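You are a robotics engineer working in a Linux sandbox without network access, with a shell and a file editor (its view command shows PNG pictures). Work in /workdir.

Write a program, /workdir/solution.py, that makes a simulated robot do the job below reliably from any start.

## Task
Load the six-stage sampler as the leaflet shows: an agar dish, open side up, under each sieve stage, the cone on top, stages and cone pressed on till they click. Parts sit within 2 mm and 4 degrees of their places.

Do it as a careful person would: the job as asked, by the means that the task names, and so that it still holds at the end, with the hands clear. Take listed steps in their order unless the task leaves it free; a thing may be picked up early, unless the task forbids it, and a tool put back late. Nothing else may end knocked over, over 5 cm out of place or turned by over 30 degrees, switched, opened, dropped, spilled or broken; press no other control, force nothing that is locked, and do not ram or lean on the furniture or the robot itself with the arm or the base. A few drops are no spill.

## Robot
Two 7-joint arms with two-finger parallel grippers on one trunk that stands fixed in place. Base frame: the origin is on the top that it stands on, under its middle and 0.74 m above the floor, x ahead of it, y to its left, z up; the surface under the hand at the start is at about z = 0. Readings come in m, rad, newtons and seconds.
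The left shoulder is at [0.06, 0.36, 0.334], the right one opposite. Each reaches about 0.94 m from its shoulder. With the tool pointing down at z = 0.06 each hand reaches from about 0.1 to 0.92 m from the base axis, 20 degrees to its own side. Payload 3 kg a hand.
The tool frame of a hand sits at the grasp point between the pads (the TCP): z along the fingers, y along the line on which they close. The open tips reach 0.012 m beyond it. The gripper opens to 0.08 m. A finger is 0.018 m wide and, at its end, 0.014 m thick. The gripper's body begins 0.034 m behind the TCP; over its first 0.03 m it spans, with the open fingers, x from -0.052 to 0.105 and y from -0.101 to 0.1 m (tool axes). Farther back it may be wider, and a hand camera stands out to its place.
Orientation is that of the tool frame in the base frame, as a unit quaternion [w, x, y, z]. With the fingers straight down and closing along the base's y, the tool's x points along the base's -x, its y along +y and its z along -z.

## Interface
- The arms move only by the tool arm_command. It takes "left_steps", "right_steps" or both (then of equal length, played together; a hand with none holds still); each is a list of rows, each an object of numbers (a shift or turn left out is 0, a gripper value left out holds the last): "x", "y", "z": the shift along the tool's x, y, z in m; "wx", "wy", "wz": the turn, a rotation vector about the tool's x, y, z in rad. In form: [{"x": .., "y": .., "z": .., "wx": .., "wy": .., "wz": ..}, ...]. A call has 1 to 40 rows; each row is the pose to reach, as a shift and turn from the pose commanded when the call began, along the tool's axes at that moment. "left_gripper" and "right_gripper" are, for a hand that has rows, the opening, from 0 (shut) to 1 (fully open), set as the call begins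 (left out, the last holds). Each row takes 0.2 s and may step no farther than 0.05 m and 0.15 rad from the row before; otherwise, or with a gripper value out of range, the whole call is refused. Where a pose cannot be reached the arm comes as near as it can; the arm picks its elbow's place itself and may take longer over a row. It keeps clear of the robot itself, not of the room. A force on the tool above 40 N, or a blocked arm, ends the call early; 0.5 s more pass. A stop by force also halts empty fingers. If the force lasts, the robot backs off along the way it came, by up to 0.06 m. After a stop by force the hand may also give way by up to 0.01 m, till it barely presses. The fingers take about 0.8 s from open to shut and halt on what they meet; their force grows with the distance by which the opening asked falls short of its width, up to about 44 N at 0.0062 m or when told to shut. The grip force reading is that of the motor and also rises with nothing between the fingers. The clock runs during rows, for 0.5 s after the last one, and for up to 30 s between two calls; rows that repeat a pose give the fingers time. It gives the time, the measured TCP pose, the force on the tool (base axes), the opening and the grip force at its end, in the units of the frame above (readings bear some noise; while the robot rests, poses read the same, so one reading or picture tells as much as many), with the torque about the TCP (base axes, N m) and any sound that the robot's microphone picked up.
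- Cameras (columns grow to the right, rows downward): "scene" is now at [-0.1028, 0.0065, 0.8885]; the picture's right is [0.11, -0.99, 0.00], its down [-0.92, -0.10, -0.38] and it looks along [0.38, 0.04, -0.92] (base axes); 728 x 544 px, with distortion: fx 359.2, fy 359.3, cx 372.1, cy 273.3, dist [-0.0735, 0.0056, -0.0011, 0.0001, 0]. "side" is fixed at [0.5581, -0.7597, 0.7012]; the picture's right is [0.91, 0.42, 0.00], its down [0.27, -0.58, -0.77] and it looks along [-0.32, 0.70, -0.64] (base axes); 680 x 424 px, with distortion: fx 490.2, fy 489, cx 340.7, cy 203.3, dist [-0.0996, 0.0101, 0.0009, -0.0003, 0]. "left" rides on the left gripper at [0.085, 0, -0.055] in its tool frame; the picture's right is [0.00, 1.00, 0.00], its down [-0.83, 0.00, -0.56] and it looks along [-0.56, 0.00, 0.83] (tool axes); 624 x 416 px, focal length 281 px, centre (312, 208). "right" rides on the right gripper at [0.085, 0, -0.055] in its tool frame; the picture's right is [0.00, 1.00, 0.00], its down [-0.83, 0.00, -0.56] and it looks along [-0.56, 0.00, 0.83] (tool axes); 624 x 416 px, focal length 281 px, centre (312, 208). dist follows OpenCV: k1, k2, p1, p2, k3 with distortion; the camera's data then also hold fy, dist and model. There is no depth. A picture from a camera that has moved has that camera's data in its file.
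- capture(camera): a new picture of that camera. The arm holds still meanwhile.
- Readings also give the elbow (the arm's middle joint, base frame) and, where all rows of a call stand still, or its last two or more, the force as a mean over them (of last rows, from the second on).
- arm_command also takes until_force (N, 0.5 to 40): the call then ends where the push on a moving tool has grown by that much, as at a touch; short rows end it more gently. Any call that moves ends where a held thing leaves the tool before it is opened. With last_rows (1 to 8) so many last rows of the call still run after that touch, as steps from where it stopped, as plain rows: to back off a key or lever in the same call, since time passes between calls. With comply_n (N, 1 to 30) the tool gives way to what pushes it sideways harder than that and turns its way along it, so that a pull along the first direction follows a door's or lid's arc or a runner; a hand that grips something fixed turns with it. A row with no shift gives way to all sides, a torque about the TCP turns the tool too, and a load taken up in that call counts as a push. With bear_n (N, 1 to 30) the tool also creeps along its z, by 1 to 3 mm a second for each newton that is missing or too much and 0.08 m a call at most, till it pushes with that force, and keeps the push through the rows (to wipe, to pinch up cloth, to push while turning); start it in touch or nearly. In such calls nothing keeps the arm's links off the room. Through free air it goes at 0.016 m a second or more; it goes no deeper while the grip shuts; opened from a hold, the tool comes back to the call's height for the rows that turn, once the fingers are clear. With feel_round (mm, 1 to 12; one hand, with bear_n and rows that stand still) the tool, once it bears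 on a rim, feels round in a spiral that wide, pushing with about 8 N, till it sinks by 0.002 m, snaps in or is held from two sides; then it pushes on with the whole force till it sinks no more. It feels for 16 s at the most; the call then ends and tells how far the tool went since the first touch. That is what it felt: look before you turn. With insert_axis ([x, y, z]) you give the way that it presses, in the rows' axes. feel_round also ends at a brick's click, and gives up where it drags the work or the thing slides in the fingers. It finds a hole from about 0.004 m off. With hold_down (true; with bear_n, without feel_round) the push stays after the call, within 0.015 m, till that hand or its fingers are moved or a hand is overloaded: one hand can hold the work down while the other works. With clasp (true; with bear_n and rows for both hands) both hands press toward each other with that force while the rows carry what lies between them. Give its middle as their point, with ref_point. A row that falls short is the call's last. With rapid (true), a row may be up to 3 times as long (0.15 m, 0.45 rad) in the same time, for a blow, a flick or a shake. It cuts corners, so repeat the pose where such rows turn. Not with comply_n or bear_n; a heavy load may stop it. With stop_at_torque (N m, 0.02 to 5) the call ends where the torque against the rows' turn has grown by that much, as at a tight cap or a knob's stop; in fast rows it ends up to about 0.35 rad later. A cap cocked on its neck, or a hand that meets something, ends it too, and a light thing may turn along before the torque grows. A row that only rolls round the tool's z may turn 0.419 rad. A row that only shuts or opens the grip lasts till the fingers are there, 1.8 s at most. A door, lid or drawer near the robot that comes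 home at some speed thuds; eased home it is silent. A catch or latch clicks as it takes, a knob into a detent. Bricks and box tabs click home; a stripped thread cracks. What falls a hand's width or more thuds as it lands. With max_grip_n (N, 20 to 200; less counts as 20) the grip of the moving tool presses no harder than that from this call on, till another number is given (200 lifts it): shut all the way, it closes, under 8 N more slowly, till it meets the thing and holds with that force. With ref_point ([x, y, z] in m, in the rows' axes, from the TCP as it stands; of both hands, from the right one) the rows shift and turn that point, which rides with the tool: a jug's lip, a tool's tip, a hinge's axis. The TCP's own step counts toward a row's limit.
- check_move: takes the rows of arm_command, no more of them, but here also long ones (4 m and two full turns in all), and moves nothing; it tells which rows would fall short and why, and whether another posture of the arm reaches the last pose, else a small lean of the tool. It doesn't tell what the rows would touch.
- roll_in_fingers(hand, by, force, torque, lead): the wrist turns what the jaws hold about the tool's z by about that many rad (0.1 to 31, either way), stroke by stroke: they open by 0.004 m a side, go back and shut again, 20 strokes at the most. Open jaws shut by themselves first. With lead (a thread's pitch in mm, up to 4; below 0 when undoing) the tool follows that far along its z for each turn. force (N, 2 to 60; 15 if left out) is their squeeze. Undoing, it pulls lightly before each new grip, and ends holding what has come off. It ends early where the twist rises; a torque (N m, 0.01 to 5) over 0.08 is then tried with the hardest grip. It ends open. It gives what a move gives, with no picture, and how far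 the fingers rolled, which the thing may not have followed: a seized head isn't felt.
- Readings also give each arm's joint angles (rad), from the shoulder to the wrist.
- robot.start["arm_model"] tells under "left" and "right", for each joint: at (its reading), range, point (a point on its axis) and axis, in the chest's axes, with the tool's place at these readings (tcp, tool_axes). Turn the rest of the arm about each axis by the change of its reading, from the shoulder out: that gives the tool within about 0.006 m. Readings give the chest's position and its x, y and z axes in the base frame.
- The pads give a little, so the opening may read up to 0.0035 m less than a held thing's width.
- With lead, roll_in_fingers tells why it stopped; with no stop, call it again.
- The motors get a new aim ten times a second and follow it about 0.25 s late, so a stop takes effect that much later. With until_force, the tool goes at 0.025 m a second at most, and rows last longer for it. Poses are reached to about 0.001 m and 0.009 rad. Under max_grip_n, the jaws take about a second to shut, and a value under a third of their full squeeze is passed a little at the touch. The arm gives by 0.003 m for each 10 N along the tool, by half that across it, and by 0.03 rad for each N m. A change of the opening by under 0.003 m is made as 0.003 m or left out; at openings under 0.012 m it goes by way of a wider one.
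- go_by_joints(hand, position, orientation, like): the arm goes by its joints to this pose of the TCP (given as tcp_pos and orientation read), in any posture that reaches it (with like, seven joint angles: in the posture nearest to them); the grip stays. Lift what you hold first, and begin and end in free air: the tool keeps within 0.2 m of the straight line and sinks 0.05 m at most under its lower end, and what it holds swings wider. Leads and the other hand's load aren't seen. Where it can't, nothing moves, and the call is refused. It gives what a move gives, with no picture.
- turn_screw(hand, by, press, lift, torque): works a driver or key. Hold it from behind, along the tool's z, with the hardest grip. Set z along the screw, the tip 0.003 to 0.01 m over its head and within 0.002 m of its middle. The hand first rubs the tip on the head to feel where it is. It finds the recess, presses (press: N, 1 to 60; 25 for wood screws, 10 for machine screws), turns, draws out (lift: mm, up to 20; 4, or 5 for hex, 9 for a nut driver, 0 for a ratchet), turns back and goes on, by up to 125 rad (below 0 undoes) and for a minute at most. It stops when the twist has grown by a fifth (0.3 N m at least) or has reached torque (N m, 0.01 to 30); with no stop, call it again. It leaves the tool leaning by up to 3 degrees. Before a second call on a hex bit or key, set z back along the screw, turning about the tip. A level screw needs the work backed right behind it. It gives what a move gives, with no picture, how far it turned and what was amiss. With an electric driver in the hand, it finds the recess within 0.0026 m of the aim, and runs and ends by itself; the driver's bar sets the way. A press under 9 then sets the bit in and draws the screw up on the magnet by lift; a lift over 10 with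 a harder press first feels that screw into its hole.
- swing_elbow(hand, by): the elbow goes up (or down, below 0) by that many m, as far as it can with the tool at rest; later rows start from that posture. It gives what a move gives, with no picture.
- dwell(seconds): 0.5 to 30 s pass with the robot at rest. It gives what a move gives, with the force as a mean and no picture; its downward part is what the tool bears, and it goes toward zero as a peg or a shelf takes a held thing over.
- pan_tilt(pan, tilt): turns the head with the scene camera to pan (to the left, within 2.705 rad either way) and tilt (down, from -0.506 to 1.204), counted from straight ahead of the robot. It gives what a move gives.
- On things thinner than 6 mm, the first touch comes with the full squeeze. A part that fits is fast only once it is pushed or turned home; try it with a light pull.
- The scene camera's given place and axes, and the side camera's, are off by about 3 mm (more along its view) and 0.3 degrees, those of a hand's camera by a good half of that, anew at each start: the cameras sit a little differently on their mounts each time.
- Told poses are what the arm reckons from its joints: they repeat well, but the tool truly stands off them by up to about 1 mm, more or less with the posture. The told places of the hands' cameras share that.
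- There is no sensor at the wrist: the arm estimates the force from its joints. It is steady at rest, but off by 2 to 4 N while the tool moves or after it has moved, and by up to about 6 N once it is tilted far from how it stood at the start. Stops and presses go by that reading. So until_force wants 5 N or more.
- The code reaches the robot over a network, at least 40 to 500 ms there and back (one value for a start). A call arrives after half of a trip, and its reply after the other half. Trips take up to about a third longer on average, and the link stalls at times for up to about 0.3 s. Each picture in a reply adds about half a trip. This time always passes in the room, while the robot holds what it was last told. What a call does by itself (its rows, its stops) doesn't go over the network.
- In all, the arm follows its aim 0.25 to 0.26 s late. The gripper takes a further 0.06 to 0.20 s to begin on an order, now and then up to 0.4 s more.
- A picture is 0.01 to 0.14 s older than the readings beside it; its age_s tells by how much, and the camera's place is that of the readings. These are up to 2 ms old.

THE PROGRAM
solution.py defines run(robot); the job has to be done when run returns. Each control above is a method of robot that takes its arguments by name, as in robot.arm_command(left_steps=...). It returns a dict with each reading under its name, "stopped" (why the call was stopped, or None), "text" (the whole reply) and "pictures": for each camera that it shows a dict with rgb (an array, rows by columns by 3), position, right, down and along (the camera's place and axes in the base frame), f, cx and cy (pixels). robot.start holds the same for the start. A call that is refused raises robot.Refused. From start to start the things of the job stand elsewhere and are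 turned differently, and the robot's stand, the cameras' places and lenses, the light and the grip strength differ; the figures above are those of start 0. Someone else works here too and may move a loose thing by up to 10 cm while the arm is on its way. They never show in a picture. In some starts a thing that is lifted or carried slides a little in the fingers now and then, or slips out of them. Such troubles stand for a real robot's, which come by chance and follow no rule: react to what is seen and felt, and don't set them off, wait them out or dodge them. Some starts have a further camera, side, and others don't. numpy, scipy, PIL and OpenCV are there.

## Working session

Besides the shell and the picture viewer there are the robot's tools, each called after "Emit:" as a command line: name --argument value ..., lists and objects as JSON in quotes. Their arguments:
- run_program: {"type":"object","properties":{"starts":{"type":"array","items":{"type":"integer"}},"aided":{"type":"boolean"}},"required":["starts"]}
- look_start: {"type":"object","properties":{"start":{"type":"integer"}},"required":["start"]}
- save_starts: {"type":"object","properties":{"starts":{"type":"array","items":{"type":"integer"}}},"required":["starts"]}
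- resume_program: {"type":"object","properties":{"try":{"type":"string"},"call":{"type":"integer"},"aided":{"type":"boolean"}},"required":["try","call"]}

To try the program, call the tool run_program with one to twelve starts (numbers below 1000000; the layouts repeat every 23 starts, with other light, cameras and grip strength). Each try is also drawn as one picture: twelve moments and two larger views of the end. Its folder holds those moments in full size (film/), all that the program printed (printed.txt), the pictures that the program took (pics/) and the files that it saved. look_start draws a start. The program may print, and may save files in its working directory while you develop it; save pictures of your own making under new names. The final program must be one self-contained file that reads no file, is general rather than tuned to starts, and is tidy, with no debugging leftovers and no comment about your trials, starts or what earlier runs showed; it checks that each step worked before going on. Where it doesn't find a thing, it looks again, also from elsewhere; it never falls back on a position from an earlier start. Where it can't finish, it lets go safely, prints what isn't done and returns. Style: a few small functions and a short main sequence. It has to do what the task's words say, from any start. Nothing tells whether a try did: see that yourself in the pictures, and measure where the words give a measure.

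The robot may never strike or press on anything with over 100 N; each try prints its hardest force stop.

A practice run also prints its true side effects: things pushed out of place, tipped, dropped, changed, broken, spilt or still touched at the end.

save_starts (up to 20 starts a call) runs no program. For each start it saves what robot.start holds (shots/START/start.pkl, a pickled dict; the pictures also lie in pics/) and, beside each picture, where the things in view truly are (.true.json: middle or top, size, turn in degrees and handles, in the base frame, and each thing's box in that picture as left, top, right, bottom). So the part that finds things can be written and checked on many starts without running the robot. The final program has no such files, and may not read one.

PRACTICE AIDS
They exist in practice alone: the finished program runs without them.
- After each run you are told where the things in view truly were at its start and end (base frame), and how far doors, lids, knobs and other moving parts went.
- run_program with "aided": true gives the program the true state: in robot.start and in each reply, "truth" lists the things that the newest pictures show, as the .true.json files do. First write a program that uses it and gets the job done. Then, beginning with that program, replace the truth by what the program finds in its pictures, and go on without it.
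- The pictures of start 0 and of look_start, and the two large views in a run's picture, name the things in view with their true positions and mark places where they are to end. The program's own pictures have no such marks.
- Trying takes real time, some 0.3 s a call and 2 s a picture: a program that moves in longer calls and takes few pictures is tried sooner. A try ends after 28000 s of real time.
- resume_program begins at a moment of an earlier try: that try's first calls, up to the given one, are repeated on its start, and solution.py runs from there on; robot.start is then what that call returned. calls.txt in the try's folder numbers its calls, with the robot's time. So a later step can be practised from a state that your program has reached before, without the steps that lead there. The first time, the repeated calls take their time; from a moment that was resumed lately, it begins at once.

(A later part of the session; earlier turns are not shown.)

```bash
cd /workdir && wc -l sol.py && sed -n 1,420p sol.py
```

```text
836 sol.py
"""Load the six-stage air sampler: an agar dish and a sieve stage in turn, then the inlet cone.

A pose of a hand is [x, y, z, yaw, lean]. At lean 0 the fingers point straight down; with more, the wrist
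tips toward the yaw's direction and the camera rises. The fingers always close along a level line.
A part's place is its foot, the middle of its underside.
"""
from collections import namedtuple
from contextlib import suppress
from copy import copy
from itertools import islice, product

import cv2
import numpy as np
from scipy.spatial import KDTree
from scipy.spatial.transform import Rotation

UP = np.array([0.0, 0.0, 1.0])
STAGES = ("black", "purple", "blue", "green", "yellow", "red")  # numbers 6 to 1 of the leaflet
ORDER = [name for colour in STAGES for name in ("dish", colour)] + ["cone"]
BASE_SEAT, PITCH, TRAY_FLOOR = 0.034, 0.024, 0.004
HOVER = 0.06
PRESS = 29  # N

# grip: width between the fingers, tip: their lowest point over the foot, squeeze in N.
# edges: circles as (radius, height, the side on which a camera sees them).
Shape = namedtuple("Shape", "radius height grip tip squeeze edges")
NEAR, FAR, ALL = 1, -1, 0
DISH = Shape(0.02, 0.014, 0.04, 0.0068, 20, [(0.0191, 0, NEAR), (0.0177, 0.007, FAR), (0.018, 0.014, NEAR), (0.0199, 0.014, FAR)])
STAGE = Shape(0.0275, 0.03, 0.055, 0.005, 200, [(0.0266, 0, NEAR), (0.0205, 0.024, FAR), (0.0206, 0.03, NEAR), (0.023, 0.03, FAR)])
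CONE = Shape(0.0275, 0.052, 0.025, 0.034, 200,
             [(0.0101, 0.052, ALL), (0.0125, 0.052, ALL), (0.0125, 0.032, NEAR), (0.0275, 0.012, NEAR), (0.027, 0, NEAR)])
SHAPES = {"dish": DISH, "cone": CONE, **dict.fromkeys(STAGES, STAGE)}
BASE_HOLE = [(0.0048, 0, ALL)]

# How a part looks from above: rings as (colour, height, inner radius, outer radius).
RINGS = {"dish": [("agar", 0.008, 0, 0.016), ("ground", 0.008, 0.024, 0.028)],
         "cone": [("dark", 0.05, 0, 0.006), ("light", 0.05, 0.013, 0.018), ("grey", 0.016, 0.012, 0.024), ("ground", 0.016, 0.036, 0.044)],
         **{colour: [("pale", 0.026, 0, 0.015), (colour, 0.026, 0.022, 0.027)] for colour in STAGES}}

CELL = 0.002
GRID = np.mgrid[-0.1:0.86:CELL, -0.66:0.8:CELL, 0:1][..., 0].transpose(1, 2, 0)

SIDE = {"left": 1, "right": -1}
SHOULDER = {hand: np.array([0.06, 0.36 * side, 0.334]) for hand, side in SIDE.items()}
LOOKOUTS = {"left": np.array([[0.39, 0.46, 0.44, 0, 0.6], [0.55, 0.34, 0.42, 0, 0.6], [0.25, 0.6, 0.42, 1.2, 0.5]]),
            "right": np.array([[0.4, -0.28, 0.44, 0, 0.6], [0.58, -0.12, 0.42, 0, 0.6], [0.3, -0.06, 0.42, 1.2, 0.6]])}
MARGINS = (0.003, 0, -0.003, -0.006)  # round obstacles; below 0, the fingers may brush them
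LEEWAY = 0.004  # by which a way may turn out tighter than it was planned
LEANS = (-0.3, -0.15, 0, 0.15, 0.3, 0.45, 0.6, 0.72, 0.82, 0.92)

Part = namedtuple("Part", "name foot")
Hold = namedtuple("Hold", "lean ahead height")  # the hand's lean, and its place as seen from the held part's foot
Obstacles = namedtuple("Obstacles", "points margin")
Plan = namedtuple("Plan", "arm part take target yaw")


class Setback(Exception):
    """A step did not work out."""


class Lost(Setback):
    """A part got away from the fingers."""


def unit(v):
    return v / (np.linalg.norm(v, axis=-1, keepdims=True) + 1e-12)


def heading(angle):
    return np.stack([np.cos(angle), np.sin(angle), 0 * angle], -1)


CIRCLE = heading(np.linspace(0, 2 * np.pi, 60, endpoint=False))


# ---------------------------------------------------------------- pictures

def colour_masks(rgb):
    """Sort the pixels by colour, with the blue bench top as the white balance."""
    r, g, b = rgb.reshape(-1, 3).T
    bench = (b > 1.3 * r) & (b < 2.3 * r) & (g > 1.05 * r) & (g > 40)
    gain = np.array([0.44, 0.52, 0.68]) / np.median(rgb.reshape(-1, 3)[bench], 0) if bench.any() else 1 / 255
    h, s, v = cv2.split(cv2.cvtColor(cv2.GaussianBlur(np.float32(rgb * gain), (0, 0), 0.6), cv2.COLOR_RGB2HSV))

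    def hue(middle, width, saturation):
        return (abs((h - middle + 180) % 360 - 180) < width) & (s > saturation)

    masks = dict(bench=hue(220, 18, 0.22) & (s < 0.55) & (v > 0.25), grey=s < 0.25, pale=(s < 0.3) & (v > 0.45),
                 dark=np.clip((0.42 - v) / 0.16, 0, 1), light=v > 0.33, black=(v < 0.38) & (s * v < 0.13), purple=hue(268, 25, 0.3),
                 blue=hue(222, 18, 0.5), green=hue(140, 35, 0.3), yellow=hue(48, 22, 0.3), red=hue(356, 18, 0.35))
    masks["agar"] = np.maximum(hue(50, 25, 0.14), 0.8 * (masks["grey"] & (v > 0.85)))  # white where it mirrors a lamp
    masks["ground"] = np.maximum(masks["bench"], 0.85 * (masks["grey"] & (v > 0.22) & (v < 0.65)))
    return {name: np.float32(mask) for name, mask in masks.items()}


class View:
    """A picture and its camera, the latter moved by shift."""

    def __init__(self, picture, shift=0.0):
        self.picture = picture
        self.eye = np.array(picture["position"]) + shift
        self.axes = np.array([picture["right"], picture["down"], picture["along"]])
        rgb = np.float32(picture["rgb"]) + 1
        self.tones = np.sqrt(cv2.GaussianBlur(rgb, (0, 0), 0.8))
        self.masks = colour_masks(rgb)
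        self.planes = {}

    def project(self, points):
        lens, local = self.picture, (points - self.eye) @ self.axes.T
        x, y = np.moveaxis(local[..., :2] / np.maximum(local[..., 2:], 0.01), -1, 0)
        if "dist" in lens:
            k1, k2, p1, p2, k3 = lens["dist"]
            r = np.minimum(x * x + y * y, 3)
            gain = 1 + r * (k1 + r * (k2 + r * k3)) + 2 * p1 * y + 2 * p2 * x
            x, y = x * gain + p2 * r, y * gain + p1 * r
        return np.float32(np.stack([lens["cx"] + lens["f"] * x, lens["cy"] + lens.get("fy", lens["f"]) * y], -1))

    def plan(self, colour, height):
        """Where on the level plane at that height the picture has that colour."""
        if height not in self.planes:
            self.planes[height] = self.project(GRID + height * UP)
        return cv2.remap(self.masks[colour], self.planes[height], None, cv2.INTER_LINEAR)

    def share(self, colour, height, inner, outer):
        """For each place on the bench, how much of a ring round it has that colour."""
        radius = np.hypot(*np.mgrid[-25:26, -25:26]) * CELL
        ring = np.float32((radius >= inner) & (radius <= outer))
        return cv2.filter2D(self.plan(colour, height), -1, ring / ring.sum(), borderType=cv2.BORDER_CONSTANT)

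    def spots(self, name, level=0.0):
        """Places that look like that part standing upright at that height, each with its score."""
        shares = [self.share(colour, level + height, *radii) for colour, height, *radii in RINGS[name]
                  if colour != "ground" or level < BASE_SEAT]
        score = cv2.GaussianBlur(np.prod(shares, 0), (0, 0), 1.0)
        peaks = (score == cv2.dilate(score, np.ones((15, 15)))) & (score > (0.36 if name == "cone" else 0.52))
        return zip(score[peaks], GRID[peaks])

    def contrast(self, pixels, across):
        sides = [cv2.remap(self.tones, pixels + step, None, cv2.INTER_LINEAR, borderMode=cv2.BORDER_REPLICATE)
                 for step in (across, -across)]
        return np.sqrt(np.linalg.norm(sides[0] - sides[1], axis=-1)).mean(-1)


def outline(view, edges, foot):
    """Points on the edges in sight, from the foot, and the way across each edge in the picture."""
    facing = CIRCLE @ (view.eye - foot)
    points = np.vstack([radius * CIRCLE[side * (facing - radius) >= 0] + height * UP for radius, height, side in edges])
    along = view.project(foot + points + 0.02 * np.cross(UP, points)) - view.project(foot + points)
    return points, np.float32(unit(along[:, ::-1] * [1, -1]))


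def fit(view, edges, foot, freedom):
    """Move the edges onto those in the picture; each row of freedom is a largest [shift, turn] to try.

    Gives the foot's place, the turn and the contrast there.
    """
    points, across = outline(view, edges, foot)

    def score(tries):
        moves = tries @ freedom
        turned = points @ Rotation.from_rotvec(-moves[:, 3:]).as_matrix()
        return view.contrast(view.project(foot + moves[:, None, :3] + turned), across)

    random = np.random.default_rng(0)
    tries = random.uniform(-1, 1, (3000, len(freedom))) * random.random((3000, 1)) ** 0.5
    for spread in 0.05 * 0.75 ** np.arange(12):
        best = tries[np.argsort(-score(tries))[:20]]
        a, b, c = best[random.integers(20, size=(3, 200))]
        tries = np.vstack([best, a + (b - c) * random.choice([0, 0.5], (200, 1)) + random.normal(0, spread, a.shape)])
    move = best[0] @ freedom
    return foot + move[:3], move[3:], score(best[:1])[0]


def centre(view, edges, foot, within):
    """The exact place of an upright thing whose height is known."""
    return fit(view, edges, foot, within * np.eye(6)[:2])[0]


# ---------------------------------------------------------------- the bench

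def block(x0, x1, y0, y1, top):
    """Points that fill a box standing on the bench."""
    sides = [np.linspace(a, b, int((b - a) / 0.009) + 2) for a, b in ((x0, x1), (y0, y1))]
    return np.stack(np.meshgrid(*sides, np.arange(top, 0, -0.02)), -1).reshape(-1, 3)


def column(foot, radius, height):
    return np.vstack([foot + radius * CIRCLE[::2] + z * UP for z in np.arange(height, 0, -0.015)])


def sampler_model():
    """Base plate and hose, round the sampler's axis."""
    hose = np.array([[0.03, 0, 0.027], [0.06, 0, 0.027], [0.1, -0.009, 0.022], [0.14, -0.022, 0.017], [0.175, -0.04, 0.014],
                     [0.2, -0.063, 0.014], [0.24, -0.132, 0.014], [0.275, -0.211, 0.02], [0.293, -0.29, 0.038]])
    line = np.linspace(hose[:-1], hose[1:], 10, endpoint=False).reshape(-1, 3)
    return [block(-0.05, 0.05, -0.05, 0.05, 0.012), *(block(x - 0.005, x + 0.005, y - 0.005, y + 0.005, top) for x, y, top in line)]


SAMPLER = sampler_model()
PUMP = [block(0.236, 0.356, -0.458, -0.292, 0.086)]
TRAY = [block(-0.095, 0.095, -0.135, 0.135, TRAY_FLOOR), *(block(x, x, -0.135, 0.135, 0.009) for x in (-0.095, 0.095)),
        *(block(-0.095, 0.095, y, y, 0.009) for y in (-0.135, 0.135))]
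LEAFLET = [block(0, 0.193, -0.21, 0.21, 0.008) @ np.array([[1, 0, 1.38], [0, 1, 0], [0, 0, 1]])]
BODY = [block(-0.11, 0.076, -0.028, 0.028, 0.012) + 0.1 * UP, column(0 * UP, 0.047, 0.09),
        column(0.1 * UP, 0.022, 0.7) @ np.array([[1, 0, 0], [0, 1, 0], [-0.17, 0, 1]]) + [0.015, 0, 0],
        *(column(shoulder * [1, 1, 0], *size) for shoulder in SHOULDER.values() for size in ((0.082, 0.14), (0.07, 0.2)))]


def cells(points):
    """Points on the bench as OpenCV's pixels of a plan."""
    return np.int32(np.round((points - GRID[0, 0]) / CELL))[:, [1, 0]]


def footprint(pieces, shape=GRID.shape[:2]):
    plan = np.zeros(shape, np.float32)
    for piece in pieces:
        cv2.fillConvexPoly(plan, cv2.convexHull(cells(piece)), 1)
    return plan


def match(bare, model, taken=(), attached=()):
    """Lay a model where its outline fits the bare bench best, away from taken pieces; gives its origin and pieces."""
    free = cv2.erode(1 - footprint(taken), np.ones((75, 75)))
    reach, band = int(np.linalg.norm(np.vstack(model), axis=1).max() / CELL) + 5, np.ones((7, 7))
    results = []
    for angle in np.radians(np.arange(-35, 36)):
        turn = Rotation.from_rotvec(angle * UP)
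        stamp = footprint([turn.apply(piece) + GRID[reach, reach] for piece in model], (2 * reach + 1,) * 2)
        rim = cv2.dilate(stamp, band) + 0.8 * cv2.erode(stamp, band) - 2 * stamp
        score = free * cv2.filter2D(bare, -1, rim, borderType=cv2.BORDER_CONSTANT)
        results.append((score.max(), GRID.reshape(-1, 3)[score.argmax()], turn))
    _, origin, turn = max(results, key=lambda result: result[0])
    return origin, [origin + turn.apply(piece) for piece in (*attached, *model)]


class Bench:
    """What stands where, as the views show it when so many parts are loaded."""

    def __init__(self, views, loaded=0, sampler=None, misses=()):
        plans = [view.plan("bench", 0.006) for view in views]
        self.bare = np.max(plans, 0)
        bare = np.float32(np.average(plans, 0, [view.eye[2] ** -2 for view in views]))
        self.sampler = sampler or match(bare, SAMPLER, attached=PUMP)
        self.axis, self.loaded, self.margin = self.sampler[0], loaded, MARGINS[0]
        leaflet = match(bare, LEAFLET)[1]
        tray = match(bare, TRAY, taken=[*leaflet, *BODY])[1]
        self.fixtures = np.vstack([*BODY, *self.sampler[1], *tray, *leaflet])
        self.tray = footprint(tray)
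        top = cv2.morphologyEx(np.maximum(self.bare, self.tray), cv2.MORPH_CLOSE, np.ones((45, 45)))
        self.top = cv2.erode(top * (1 - footprint([*leaflet, *self.sampler[1][:2]])), np.ones((7, 7))) > 0.5
        self.parts = self.find_parts(views, ORDER[loaded:], misses)

    @property
    def seat_height(self):
        return BASE_SEAT + PITCH * (self.loaded // 2)

    @property
    def tower(self):
        return column(self.axis, STAGE.radius, self.seat_height + DISH.height)

    def plausible(self, view, foot):
        """On the bench, clear of the mast, not seen through in any view, and not in line with the tower."""
        j, i = cells(foot[None])[0]
        sight = foot + np.linspace(0, self.tower[0, 2] / view.eye[2], 20)[:, None] * (view.eye - foot)
        return (self.top[i, j] and self.bare[i - 6:i + 7, j - 6:j + 7].mean() < 0.95 and np.linalg.norm(foot) > 0.07
                and foot[0] < self.axis[0] + 0.42 and np.linalg.norm((sight - self.axis)[:, :2], axis=1).min() > 0.03)

    def find_parts(self, views, wanted, misses):
        """The best sightings of the wanted parts; those where a close look has found nothing count for less."""
        seen = [(score - 0.2 * np.linalg.norm(foot - view.eye) - 0.3 * sum(np.linalg.norm(foot - miss) < 0.02 for miss in misses),
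                 name, foot, view)
                for name in sorted(set(wanted)) for view in views for score, foot in view.spots(name) if self.plausible(view, foot)]
        parts = []
        for _, name, foot, view in sorted(seen, key=lambda sighting: -sighting[0]):
            if name in wanted and all(np.linalg.norm(foot - part.foot) > 0.036 for part in parts):
                j, i = cells(foot[None])[0]
                parts.append(Part(name, centre(view, SHAPES[name].edges, foot + TRAY_FLOOR * self.tray[i, j] * UP, 0.004)))
                wanted.remove(name)
        return parts

    def at_turn_of(self, part):
        """The bench with nothing loose but that part, and the tower a little higher than when the part is due."""
        later = copy(self)
        later.parts, later.loaded = [part], len(ORDER) + 1 - ORDER[::-1].index(part.name)
        return later

    def free_places(self, near, away_from):
        """Roomy places on the bare bench in easy reach, the nearest first."""
        free = cv2.erode(np.uint8(self.top & (self.bare > 0.5) & (GRID[..., 0] > 0.1)), np.ones((41, 41))) > 0
        places = GRID[::20, ::20][free[::20, ::20]]
        reach = np.minimum(distance("left", places), distance("right", places))
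        room = np.minimum(self.obstacles().points.query(places + 0.02 * UP)[0], np.linalg.norm(places - away_from, axis=1) / 2)
        cost = np.linalg.norm(places - near, axis=1) + 8 * np.maximum(0.09 - room, 0) + 4 * np.maximum(abs(reach - 0.41) - 0.1, 0)
        return places[np.argsort(cost)]

    def obstacles(self, without=(), tower=True):
        parts = [column(part.foot, SHAPES[part.name].radius, SHAPES[part.name].height)
                 for part in self.parts if not any(part is other for other in without)]
        return Obstacles(KDTree(np.vstack([self.fixtures, *parts, *([self.tower] if tower else [])])), self.margin)


# ---------------------------------------------------------------- planning

def tool_axes(poses):
    return Rotation.from_euler("ZY", poses[..., 3:] + [0, np.pi]).as_matrix()


def lifted(pose, by):
    return pose + np.multiply.outer(by, [0, 0, 1, 0, 0])


def bearing(hand, point):
    return np.arctan2(point[1] - SHOULDER[hand][1], point[0] - SHOULDER[hand][0])


def distance(hand, points):
    return np.linalg.norm(points[..., :2] - SHOULDER[hand][:2], axis=-1)


def holding(foot, yaw, hold):
    """The pose in which a held part stands at foot."""
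    return np.r_[foot + hold.ahead * heading(yaw) + hold.height * UP, yaw, hold.lean]


def fresh_hold(shape, lean):
    """As low as the finger tips may go, and high enough for the leaning hand to clear the bench."""
    s, c = np.sin(lean), np.cos(lean)
    return Hold(lean, 0.003 * s, max(shape.tip + 0.012 * c + 0.009 * abs(s), 0.004 + 0.054 * s - 0.034 * c))


def posture(hand, poses):
    """The arm with its elbow straight up: the wrist's place and the axes of the elbow, the forearm and the wrist."""
    z = tool_axes(poses)[..., 2]
    flange = poses[:, :3] - 0.207 * z - SHOULDER[hand]
    forearm = flange * [1, 1, 0]
    for _ in range(6):
        hinge = unit(np.cross(forearm, z))
        span = flange - 0.088 * np.cross(z, hinge)
        length, elbow = np.linalg.norm(span, axis=1, keepdims=True), unit(np.cross(UP, span))
        dip = np.arccos(np.minimum((0.393 ** 2 + length ** 2 - 0.327 ** 2) / (2 * 0.393 * length), 1)) + 0.212
        forearm = unit(span * np.cos(dip) + np.cross(elbow, span) * np.sin(dip))
    return SHOULDER[hand] + span, elbow, forearm, hinge


def joint_angles(hand, pose):
    wrist, elbow, forearm, hinge = np.vstack(posture(hand, pose[None]))
    upper = Rotation.from_rotvec(-0.255 * elbow).apply(wrist - SHOULDER[hand] - 0.384 * forearm + 0.0825 * np.cross(elbow, forearm))
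    axes = unit(np.array([[0, 1, 0], UP, elbow, upper, elbow, forearm, hinge, *tool_axes(pose).T[[2, 1]]]))
    angles = np.arctan2(np.sum(np.cross(axes[:-2], axes[2:]) * axes[1:-1], 1), np.sum(axes[:-2] * axes[2:], 1))
    angles[::2] *= -SIDE[hand]
    angles[6] -= 2 * np.pi * (angles[6] > 2.3)
    return angles


def arm_balls(hand, poses):
    """Balls round the arm, and the least reach that its joints have to spare."""
    (wrist, elbow, forearm, hinge), z = posture(hand, poses), tool_axes(poses)[..., 2]
    length, bend = np.linalg.norm(wrist - SHOULDER[hand], axis=1), np.sum(np.cross(forearm, z) * hinge, 1)
    spare = np.min([0.4 * (length - 0.195), 0.71 - length, 0.1 * (bend - 0.1), 0.1 * (np.sum(hinge * elbow, 1) - 0.15)])
    flange, bulge = poses[:, :3] - 0.207 * z, wrist - SIDE[hand] * 0.075 * hinge
    balls = [(flange + k * z, 0.056) for k in (-0.04, 0, 0.04, 0.08)] + [(bulge - k * forearm, 0.062) for k in (0, 0.06, 0.12)]
    return balls + [(wrist - k * forearm, 0.068) for k in (0, 0.2, 0.26, 0.32)], spare


def hand_boxes(opening):
    """Body, bracket, camera and fingers as [lowest corner, highest corner] in the tool's frame."""
    y = opening / 2
    finger = np.array([[[-0.009, y, 0.003], [0.009, y + 0.016, 0.012]], [[-0.01, y, -0.01], [0.01, y + 0.021, 0.003]],
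                       [[-0.011, y, -0.034], [0.011, y + 0.028, -0.01]]])
    body = [[[-0.035, -0.105, -0.11], [0.035, 0.105, -0.031]], [[-0.057, -0.028, -0.092], [0, 0.028, -0.032]],
            [[0, -0.022, -0.09], [0.112, 0.022, -0.035]]]
    return np.vstack([body, finger, np.sort(finger * [1, -1, 1], 1)])


def clearance(hand, poses, opening, obstacles, load=0.0):
    """The least gap beyond the margin that arm, hand and a load hanging so deep keep; below 0 if a pose is out of reach."""
    (points, margin), (balls, spare) = obstacles, arm_balls(hand, poses)
    margins = np.repeat([max(margin, 0), margin], [3, 6])
    balls += [(poses[:, :3] + (0.018 - load) * UP, 0.042)] if load else []
    gap = min(0.02, spare, *(points.query(middle, distance_upper_bound=0.1)[0].min() - r for middle, r in balls)) - margins[0]
    low, high = hand_boxes(opening).transpose(1, 0, 2)
    for pose, tool in zip(poses, tool_axes(poses)):
        if gap > -LEEWAY:
            near = points.data[points.query_ball_point(pose[:3] - 0.06 * tool[:, 2], 0.135)]
            beyond = abs(((near - pose[:3]) @ tool)[:, None] - (low + high) / 2) - (high - low) / 2
            gap = (np.linalg.norm(beyond.clip(0), axis=-1) + beyond.max(-1).clip(None, 0) - margins).min(initial=gap)
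    return gap


def jaws(shape, margin):
    """How far the fingers open to take such a part."""
    return shape.grip + (0.01 if margin >= 0 else 0.005)


def stations(hand, foot, hold, opening, obstacles):
    """The poses in which the hand can come straight down to a part at foot, cheapest first, as (cost, pose)."""
    found = []
    for twist in SIDE[hand] * np.arange(-2.85, 1.9, 0.15):
        pose = holding(foot, bearing(hand, foot) + twist, hold)
        gap = clearance(hand, lifted(pose, np.linspace(0, HOVER, 3)), opening, obstacles)
        if gap > 0.001:
            found.append((0.2 * abs(twist) + 0.012 / min(gap, 0.012) - 1, pose))
    return sorted(found, key=lambda station: station[0])


def polar(hand, pose):
    """A pose as seen from the shoulder: bearing, distance, height, yaw beyond the bearing, lean."""
    return np.r_[bearing(hand, pose), distance(hand, pose), pose[2], pose[3] - bearing(hand, pose), pose[4]]


def sweep(hand, *corners):
    """Steps through polar poses, so swinging round the shoulder."""
    steps = []
    for a, b in zip(corners, corners[1:]):
        way, turn = np.linalg.norm((b - a)[:3] * [max(a[1], b[1]), 1, 1]), np.hypot((b - a)[[0, 3]].sum(), (b - a)[4])
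        steps.extend(np.linspace(a, b, int(np.ceil(max(way / 0.035, turn / 0.12))) + 1)[1:])
    swing, reach, height, twist, lean = np.transpose(steps or corners[-1:])
    return np.c_[SHOULDER[hand][:2] + reach[:, None] * heading(swing)[:, :2], height, swing + twist, lean]
```

```bash
cd /workdir && sed -n 420,900p sol.py
```

```text
def routes(hand, start, goal, opening, obstacles, load=0.0, leeway=0.0):
    """Ways from start to goal: first those that pass well clear, short and low ones foremost, then the tight ones."""
    a, b = polar(hand, start), polar(hand, goal)
    random = np.random.default_rng(0)
    detours = [[np.r_[end[:2], max(end[2], level), end[3:]] for end in (a, b)] for level in (0, 0.12, 0.18, 0.25, 0.32, 0.42)]
    for width in np.linspace(0, 1, 120):
        first, last = [a, b] + width * random.uniform(-1, 1, (2, 1)) * [1, 0, 0, 0, 0]
        progress = np.sort(random.uniform(-0.3, 1.3, (2, 5)).clip(0, 1), 0)
        aside = width * random.uniform([0, -0.03, 0, -0.4, -0.2], [0, 0.1, 0.12, 0.4, 0.2], (2, 5))
        detours.append([first, *(first + progress * (last - first) + aside), last])
    ways = sorted((sweep(hand, a, *detour, b) for detour in detours), key=lambda way: np.sum(1 + 25 * bool(load) * way[:, 2]))
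    at_ends, tight = clearance(hand, np.array([start, goal]), opening, obstacles, load), []
    for way in ways:
        gap = clearance(hand, way, opening, obstacles, load)
        if gap > 0.9 * (at_ends if at_ends > 0 else 0.02):
            yield way
        elif gap > -leeway:
            tight.append((gap, way))
    yield from (way for _, way in sorted(tight, key=lambda entry: -entry[0]))


# ---------------------------------------------------------------- the arms

class Rig:
    """The robot, and what it has found out."""

    def __init__(self, robot):
        self.robot = robot
        self.arms = [Arm(self, hand) for hand in SIDE]
        self.sampler = None  # its axis and its pieces
        self.clicks = 0  # joints heard to snap shut, less those heard to pop open
        self.misses = []  # places where a close look did not find the part

    def call(self, control, **arguments):
        try:
            reply = getattr(self.robot, control)(**arguments)
        except self.robot.Refused as why:
            raise Setback(f"a move was refused ({why})") from why
        heard = str(reply.get("heard"))
        self.clicks += heard.count("snap") - heard.count("pop")
        return reply

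    def look(self, camera, shift=0.0):
        return View(self.call("capture", camera=camera)["pictures"][camera], shift)

    def survey(self, lookouts=1, loaded=0):
        """The bench as seen from the head and from so many high places of each hand; the hands end at the first of these."""
        views = []
        for arm in self.arms:
            for lookout in LOOKOUTS[arm.hand][lookouts - 1::-1]:
                if np.linalg.norm(arm.pose - lookout) > 0.05:
                    arm.move(lookout, **{f"{arm.hand}_gripper": 1.0})
                views.append(arm.look())
            arm.raise_elbow()
        return Bench([*views, self.look("scene")], loaded, self.sampler, self.misses)


class Arm:
    """One arm with its gripper and camera."""

    def __init__(self, rig, hand):
        self.rig, self.hand, self.reply = rig, hand, rig.robot.start
        self.mount = np.zeros(3)  # how far the camera sits from its told place, in the tool's frame
        self.axis = None  # where this arm finds the sampler's axis
        self.letdowns = []  # poses in which taking a part failed

    def reads(self, name):
        return np.array(self.reply[f"{self.hand}_{name}"])

    @property
    def tool(self):
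        return Rotation.from_quat(np.roll(self.reads("orientation"), -1)).as_matrix()

    @property
    def pose(self):
        place, tool = self.reads("tcp_pos"), self.tool
        twist = np.arctan2(-tool[0, 1], tool[1, 1]) - bearing(self.hand, place)
        return np.r_[place, bearing(self.hand, place) + (twist + np.pi) % (2 * np.pi) - np.pi, np.arctan2(tool[2, 0], -tool[2, 2])]

    def rows(self, poses):
        shifts = (poses[:, :3] - self.reads("tcp_pos")) @ self.tool
        return np.c_[shifts, Rotation.from_matrix(self.tool.T @ tool_axes(poses)).as_rotvec()]

    def steps(self, rows):
        return {f"{self.hand}_steps": [dict(zip(("x", "y", "z", "wx", "wy", "wz"), map(float, row))) for row in rows]}

    def command(self, rows, **options):
        self.reply = self.rig.call("arm_command", **self.steps(rows), **options)

    def can_follow(self, poses):
        some = poses[np.unique(np.linspace(0, len(poses) - 1, 38).round().astype(int).tolist() + [poses[:, 2].argmin()])]
        return "fall short" not in self.rig.call("check_move", **self.steps(self.rows(some)))["text"]

    def follow(self, poses, **options):
        for leg in np.array_split(poses, len(poses) // 36 + 1):
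            self.command(self.rows(leg), **options)
            if self.reply["stopped"] or np.linalg.norm((self.pose - leg[-1])[:3]) > 0.012:
                raise Setback(f"the {self.hand} arm did not arrive ({self.reply['stopped'] or 'out of reach'})")

    def move(self, pose, **options):
        self.follow(sweep(self.hand, polar(self.hand, self.pose), polar(self.hand, pose)), **options)

    def lower(self, pose):
        """Go down to the pose or to the first touch; gives the height that is left."""
        self.command(self.rows(np.linspace(self.pose, pose, 6)[1:]), until_force=7)
        return self.pose[2] - pose[2]

    def settle(self, pose):
        """Move there unless something is in the way, and work off what the arm misses it by."""
        for _ in range(5):
            if np.linalg.norm((self.pose - pose) * [1, 1, 0.4, 0, 0.03]) > 0.0005:
                self.move(pose, until_force=9)

    def travel(self, goal, obstacles, load=0.0):
        for way in islice(routes(self.hand, self.pose, goal, self.reads("opening"), obstacles, load, LEEWAY), 30):
            if self.can_follow(way):
                return self.follow(way)
        raise Setback(f"the {self.hand} arm has no clear way")

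    def failed_near(self, pose):
        return sum(np.exp(-np.linalg.norm((pose - other) * [30, 30, 0, 3, 3])) for other in self.letdowns)

    def holds(self, shape):
        return abs(self.reads("opening") - shape.grip) < 0.006

    def raise_elbow(self):
        """The elbow drifts aside as the arm swings, and there the arm is jerky. In small steps, the hand stays put."""
        place = dict(hand=self.hand, position=self.reads("tcp_pos").tolist(), orientation=self.reads("orientation").tolist())
        now, upright = self.reads("joint angles"), joint_angles(self.hand, self.pose)
        with suppress(Setback):
            for angles in np.linspace(now, upright, round(abs(upright - now).max() / 0.45) + 1)[1:]:
                self.reply = self.rig.call("go_by_joints", **place, like=angles.tolist())

    def grip(self, opening, **options):
        self.command(np.zeros((1, 3)), **{f"{self.hand}_gripper": min(1.0, opening / 0.08)}, **options)

    def look(self):
        return self.rig.look(self.hand, self.tool @ self.mount)


# ---------------------------------------------------------------- the job

def withdraw(arm, obstacles):
    """Back to the lookout, if need be by way of straight up."""
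    try:
        arm.travel(LOOKOUTS[arm.hand][0], obstacles)
    except Setback:
        arm.command(arm.rows(lifted(arm.pose, np.linspace(0.02, 0.1, 5))), until_force=12)
        arm.travel(LOOKOUTS[arm.hand][0], obstacles)


def calibrate(arm, bench):
    """Sight the base's hole from several sides: the lines of sight meet only if the camera's place is right."""
    hole, obstacles, poses = bench.axis + BASE_SEAT * UP, bench.obstacles(), []
    for lean, height in ((0, 0.05), (0.3, 0.1), (0.6, 0.05)):
        around = sorted((pose for cost, pose in stations(arm.hand, hole, Hold(lean, 0, height), 0.08, obstacles) if cost < 0.32),
                        key=lambda pose: pose[3], reverse=lean == 0.3)
        poses += around[:1] + around[-1:]
    left, right = [0.05 * np.eye(5)[:3]], [np.zeros(3)]
    for pose in poses:
        with suppress(Setback):
            arm.travel(pose, obstacles)
            view = arm.look()
            hole = centre(view, BASE_HOLE, hole, 0.012)
            across = np.eye(3) - np.outer(unit(hole - view.eye), unit(hole - view.eye))
            left.append(across @ np.c_[-arm.tool, np.eye(3)[:, :2]])
            right.append(across @ (view.eye - BASE_SEAT * UP))
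    withdraw(arm, obstacles)
    solution = np.linalg.lstsq(np.vstack(left), np.hstack(right), rcond=None)[0]
    if len(left) < 3 or abs(np.vstack(left) @ solution - np.hstack(right)).max() > 0.0015:
        raise Setback("the views of the sampler's base disagree")
    arm.mount, arm.axis = solution[:3], np.r_[solution[3:], 0]


def find_sampler(rig):
    """Find the sampler and let each arm measure it from close by."""
    rig.call("pan_tilt", pan=0.15, tilt=1.15)
    for arm in rig.arms:
        arm.move(np.r_[arm.pose[0] - 0.03, arm.pose[1], 0.45, arm.pose[3:]])
        arm.move(LOOKOUTS[arm.hand][0])
    for lookouts in (1, 2, 3):
        bench = rig.survey(lookouts)
        with suppress(Setback):
            for arm in rig.arms:
                if arm.axis is None:
                    calibrate(arm, bench)
            axis = np.mean([arm.axis for arm in rig.arms], 0)
            return axis, [piece + axis - bench.axis for piece in bench.sampler[1]]
    raise Setback("the sampler's base was not found")


def plan_move(arms, bench, part, target=None, without=()):
    """How an arm can bring the part to a place on the bench or, with no target, onto the sampler; None if neither can."""
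    shape, options = SHAPES[part.name], []
    opening, load = jaws(shape, bench.margin), fresh_hold(shape, 0.6).height
    obstacles, towerless = bench.obstacles([part, *without]), bench.obstacles([part, *without], tower=False)
    for arm in arms:
        place = arm.axis + bench.seat_height * UP if target is None else target
        stretch = 3 * max(0, distance(arm.hand, part.foot) - 0.5)
        for hold in (fresh_hold(shape, lean) for lean in LEANS):
            takes = stations(arm.hand, part.foot, hold, opening, obstacles if part.foot[2] < BASE_SEAT else towerless)
            puts = stations(arm.hand, place, hold, opening, towerless if target is None else obstacles) if takes else []
            options += [(cost + put_cost + max(hold.lean, -6 * hold.lean) + stretch + 12 * arm.failed_near(take), arm, take, put, place)
                        for cost, take in takes for put_cost, put in puts[:8:3]]
    failed = []
    for _, arm, take, put, place in sorted(options, key=lambda option: option[0]):
        traits = np.array([SIDE[arm.hand], take[3], 2 * take[4], put[3] / 2])
        if any(np.linalg.norm(traits - other) < 0.28 for other in failed):
            continue
        there = next(routes(arm.hand, arm.pose, lifted(take, HOVER), opening, obstacles), None)
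        if there is not None and arm.can_follow(np.vstack([there, take])):
            for onward in islice(routes(arm.hand, there[-1], lifted(put, HOVER), opening, obstacles, load), 2):
                if arm.can_follow(np.vstack([there, onward, put])):
                    return Plan(arm, part, take, place, put[3])
        failed.append(traits)
    return None


def plan_room(arms, bench, part):
    """A move that frees the part: a neighbour out of the way, or else the part itself to a roomier place."""
    near = sorted(bench.parts, key=lambda other: np.linalg.norm(other.foot - part.foot))
    count = next((k for k in range(1, 7) if plan_move(arms, bench, part, without=near[1:k])), 1)
    plans = (plan_move(arms, bench, other, place) for other in reversed(near[:count])
             for place in bench.free_places(other.foot, part.foot)[:9:3])
    return next(filter(None, plans), None)


def plan_anyhow(arms, bench, parts):
    """A move that loads or frees one of the parts, with as much room to spare as can be had."""
    for bench.margin, planner, part in product(MARGINS, (plan_move, plan_room), parts):
        plan = planner(arms, bench, part)
        if plan:
            return plan
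    raise Setback("it is out of reach" if parts else "it is nowhere to be seen standing upright")


def in_sight(view, part):
    return any(np.linalg.norm((foot - part.foot)[:2]) < 0.014 for _, foot in view.spots(part.name, part.foot[2]))


def pick(arm, bench, part, pose):
    """Look at the part from close by and close the fingers on it."""
    shape = SHAPES[part.name]
    arm.letdowns.append(pose)
    arm.grip(jaws(shape, bench.margin))
    arm.travel(lifted(pose, HOVER), bench.obstacles([part]))
    view = arm.look()
    if not in_sight(view, part):
        arm.rig.misses.append(part.foot)
        raise Setback("it is not where it was looked for")
    pose = holding(centre(view, shape.edges, part.foot, 0.014), pose[3], fresh_hold(shape, pose[4]))
    arm.move(lifted(pose, 0.04))
    arm.settle(pose)
    arm.grip(0, max_grip_n=shape.squeeze)
    if not arm.holds(shape):
        raise Setback("the fingers did not close on it")
    arm.letdowns.pop()


def seen_hold(arm, shape, hold):
    """How the part sits in the fingers now: as before, unless it clearly has slid."""
    if not arm.holds(shape):
        raise Setback("it left the fingers")
    view, pose = arm.look(), arm.pose
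    ahead, side = heading(pose[3]), heading(pose[3] + np.pi / 2)
    foot = pose[:3] - hold.ahead * ahead - hold.height * UP
    freedom = np.array([[*ahead, 0, 0, 0], [*UP, 0, 0, 0], [*np.cross(side, foot - pose[:3]), *side]])
    unmoved = fit(view, shape.edges, foot, freedom * [[0.0012], [0.0015], [0.02]])[2]
    foot, turn, contrast = fit(view, shape.edges, foot, freedom * [[0.01], [0.012], [0.3]])
    if contrast < 1.06 * unmoved:
        return hold
    hand = Rotation.from_rotvec(-turn).apply(pose[:3] - foot)
    return Hold(pose[4] - turn @ side, hand @ ahead, hand[2])


def seat(arm, shape, place, yaw, hold):
    """Lower the held part into its seat; where it catches on the rim, look again and try a little to and fro."""
    for offset in (0, 0, 0.0015, -0.0015, 0.003, -0.003):
        hold = seen_hold(arm, shape, hold)
        pose = holding(place + offset * heading(yaw), yaw, hold)
        with suppress(Setback):
            arm.settle(lifted(pose, 0.009))
            if arm.lower(lifted(pose, 0.0005)) < 0.0036 and arm.holds(shape):
                return
        arm.move(lifted(pose, 0.04))
    raise Setback("it keeps catching on the rim")


def press(arm, idle, joints):
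    """Push straight down till so many joints have clicked and ease off again, giving way to side forces."""
    depth = arm.pose[2] - 0.006
    for goal, sign in ((PRESS, 1), (4, -1)):
        for _ in range(16):
            force = arm.reads("wrist_force") - idle
            if sign * (goal - force[2]) < 0 or (sign > 0 and (arm.pose[2] < depth or (arm.rig.clicks >= joints and force[2] > 12))):
                break
            step = np.r_[0.00013 * force[:2], -sign * np.clip(0.0003 * abs(goal - force[2]), 0.001, 0.002)]
            arm.command(np.outer([0.25, 0.5, 0.75, 1], step @ arm.tool))
            if arm.reply["stopped"]:
                break
        arm.command(np.zeros((2, 3)))


def fasten(arm, shape, idle, joints):
    """Press till the part, and any joint below that pops open meanwhile, has clicked and stays so with the fingers off."""
    for attempt in range(4):
        if attempt:
            arm.grip(0, max_grip_n=shape.squeeze)
        press(arm, idle, joints)
        arm.grip(shape.grip + 0.011)
        if arm.rig.clicks >= joints:
            return


def let_go(arm, shape):
    arm.grip(max(arm.reads("opening"), shape.grip + 0.011))
    arm.move(lifted(arm.pose, HOVER))


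def set_down(arm, shape, place, yaw, hold, obstacles):
    """Stand the held part at that place on the bench, or else right below."""
    try:
        arm.travel(lifted(holding(place, yaw, hold), HOVER), obstacles, hold.height)
        pose = holding(place, yaw, seen_hold(arm, shape, hold))
        arm.move(lifted(pose, 0.02))
        arm.lower(pose)
    except Setback:
        if arm.holds(shape):
            arm.lower(lifted(arm.pose, hold.height - arm.pose[2]))
        raise


def put_on(arm, shape, place, yaw, hold, obstacles):
    """Put the held part on the sampler."""
    arm.travel(lifted(holding(place, yaw, hold), HOVER), obstacles, hold.height)
    arm.raise_elbow()
    idle = arm.reads("wrist_force")
    seat(arm, shape, place, yaw, hold)
    if shape is not DISH:
        fasten(arm, shape, idle, 1 + round((place[2] - BASE_SEAT) / PITCH))


def carry_out(plan, bench):
    """Make the move; whatever comes of it, the hand ends empty at its lookout."""
    arm, part, take, target, yaw = plan
    shape, obstacles = SHAPES[part.name], bench.obstacles([part])
    hold = fresh_hold(shape, take[4])
    try:
        pick(arm, bench, part, take)
        with suppress(Setback):
            arm.move(lifted(arm.pose, HOVER))
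        if target[2] < BASE_SEAT:
            return set_down(arm, shape, target, yaw, hold, obstacles)
        try:
            put_on(arm, shape, target, yaw, hold, obstacles)
        except Setback as why:
            arm.command(np.zeros((2, 3)))
            if not arm.holds(shape):
                raise Lost("it left the fingers") from why
            set_down(arm, shape, part.foot, take[3], hold, obstacles)
            raise
    finally:
        with suppress(Setback):
            let_go(arm, shape)
        withdraw(arm, obstacles)


def free_cramped_parts(rig):
    """Move parts that the growing tower would cut off to roomier places."""
    for _ in range(8):
        bench = rig.survey()
        cramped = (part for part in bench.parts if not plan_move(rig.arms, bench.at_turn_of(part), part))
        plan = next(filter(None, (plan_room(rig.arms, bench, part) for part in cramped)), None)
        if not plan:
            return
        with suppress(Setback):
            carry_out(plan, bench)


def next_move(rig, loaded, on_tower):
    """Look and plan; where that gives no easy move, look from more places and try harder. Gives the plan and the bench."""
    for lookouts in (1, 3):
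        bench = rig.survey(lookouts, loaded)
        parts = [Part(ORDER[loaded], bench.axis + (bench.seat_height + 0.002) * UP)] * on_tower
        parts += sorted((part for part in bench.parts if part.name == ORDER[loaded]),
                        key=lambda part: np.linalg.norm(part.foot - bench.axis))
        for plan in filter(None, (plan_move(rig.arms, bench, part) for part in parts)):
            return plan, bench
    return plan_anyhow(rig.arms, bench, parts), bench


def load_next(rig, loaded):
    """Bring the next part of the leaflet onto the sampler. A part that got away is first looked for on the tower."""
    on_tower = False
    for _ in range(14):
        plan, bench = next_move(rig, loaded, on_tower)
        try:
            carry_out(plan, bench)
            if plan.target[2] >= BASE_SEAT:
                return
        except Setback as why:
            print(f"Another try with the {plan.part.name} part: {why}.")
            on_tower = isinstance(why, Lost)
    raise Setback("it failed too often")


def run(robot):
    rig, loaded = Rig(robot), 0
    try:
        rig.sampler = find_sampler(rig)
        free_cramped_parts(rig)
        for loaded in range(len(ORDER)):
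            load_next(rig, loaded)
        print(f"The sampler is loaded; {rig.clicks} of its {len(STAGES) + 1} joints have clicked.")
    except Setback as why:
        print(f"Not loaded: {', '.join(ORDER[loaded:])}; {why}.")
```

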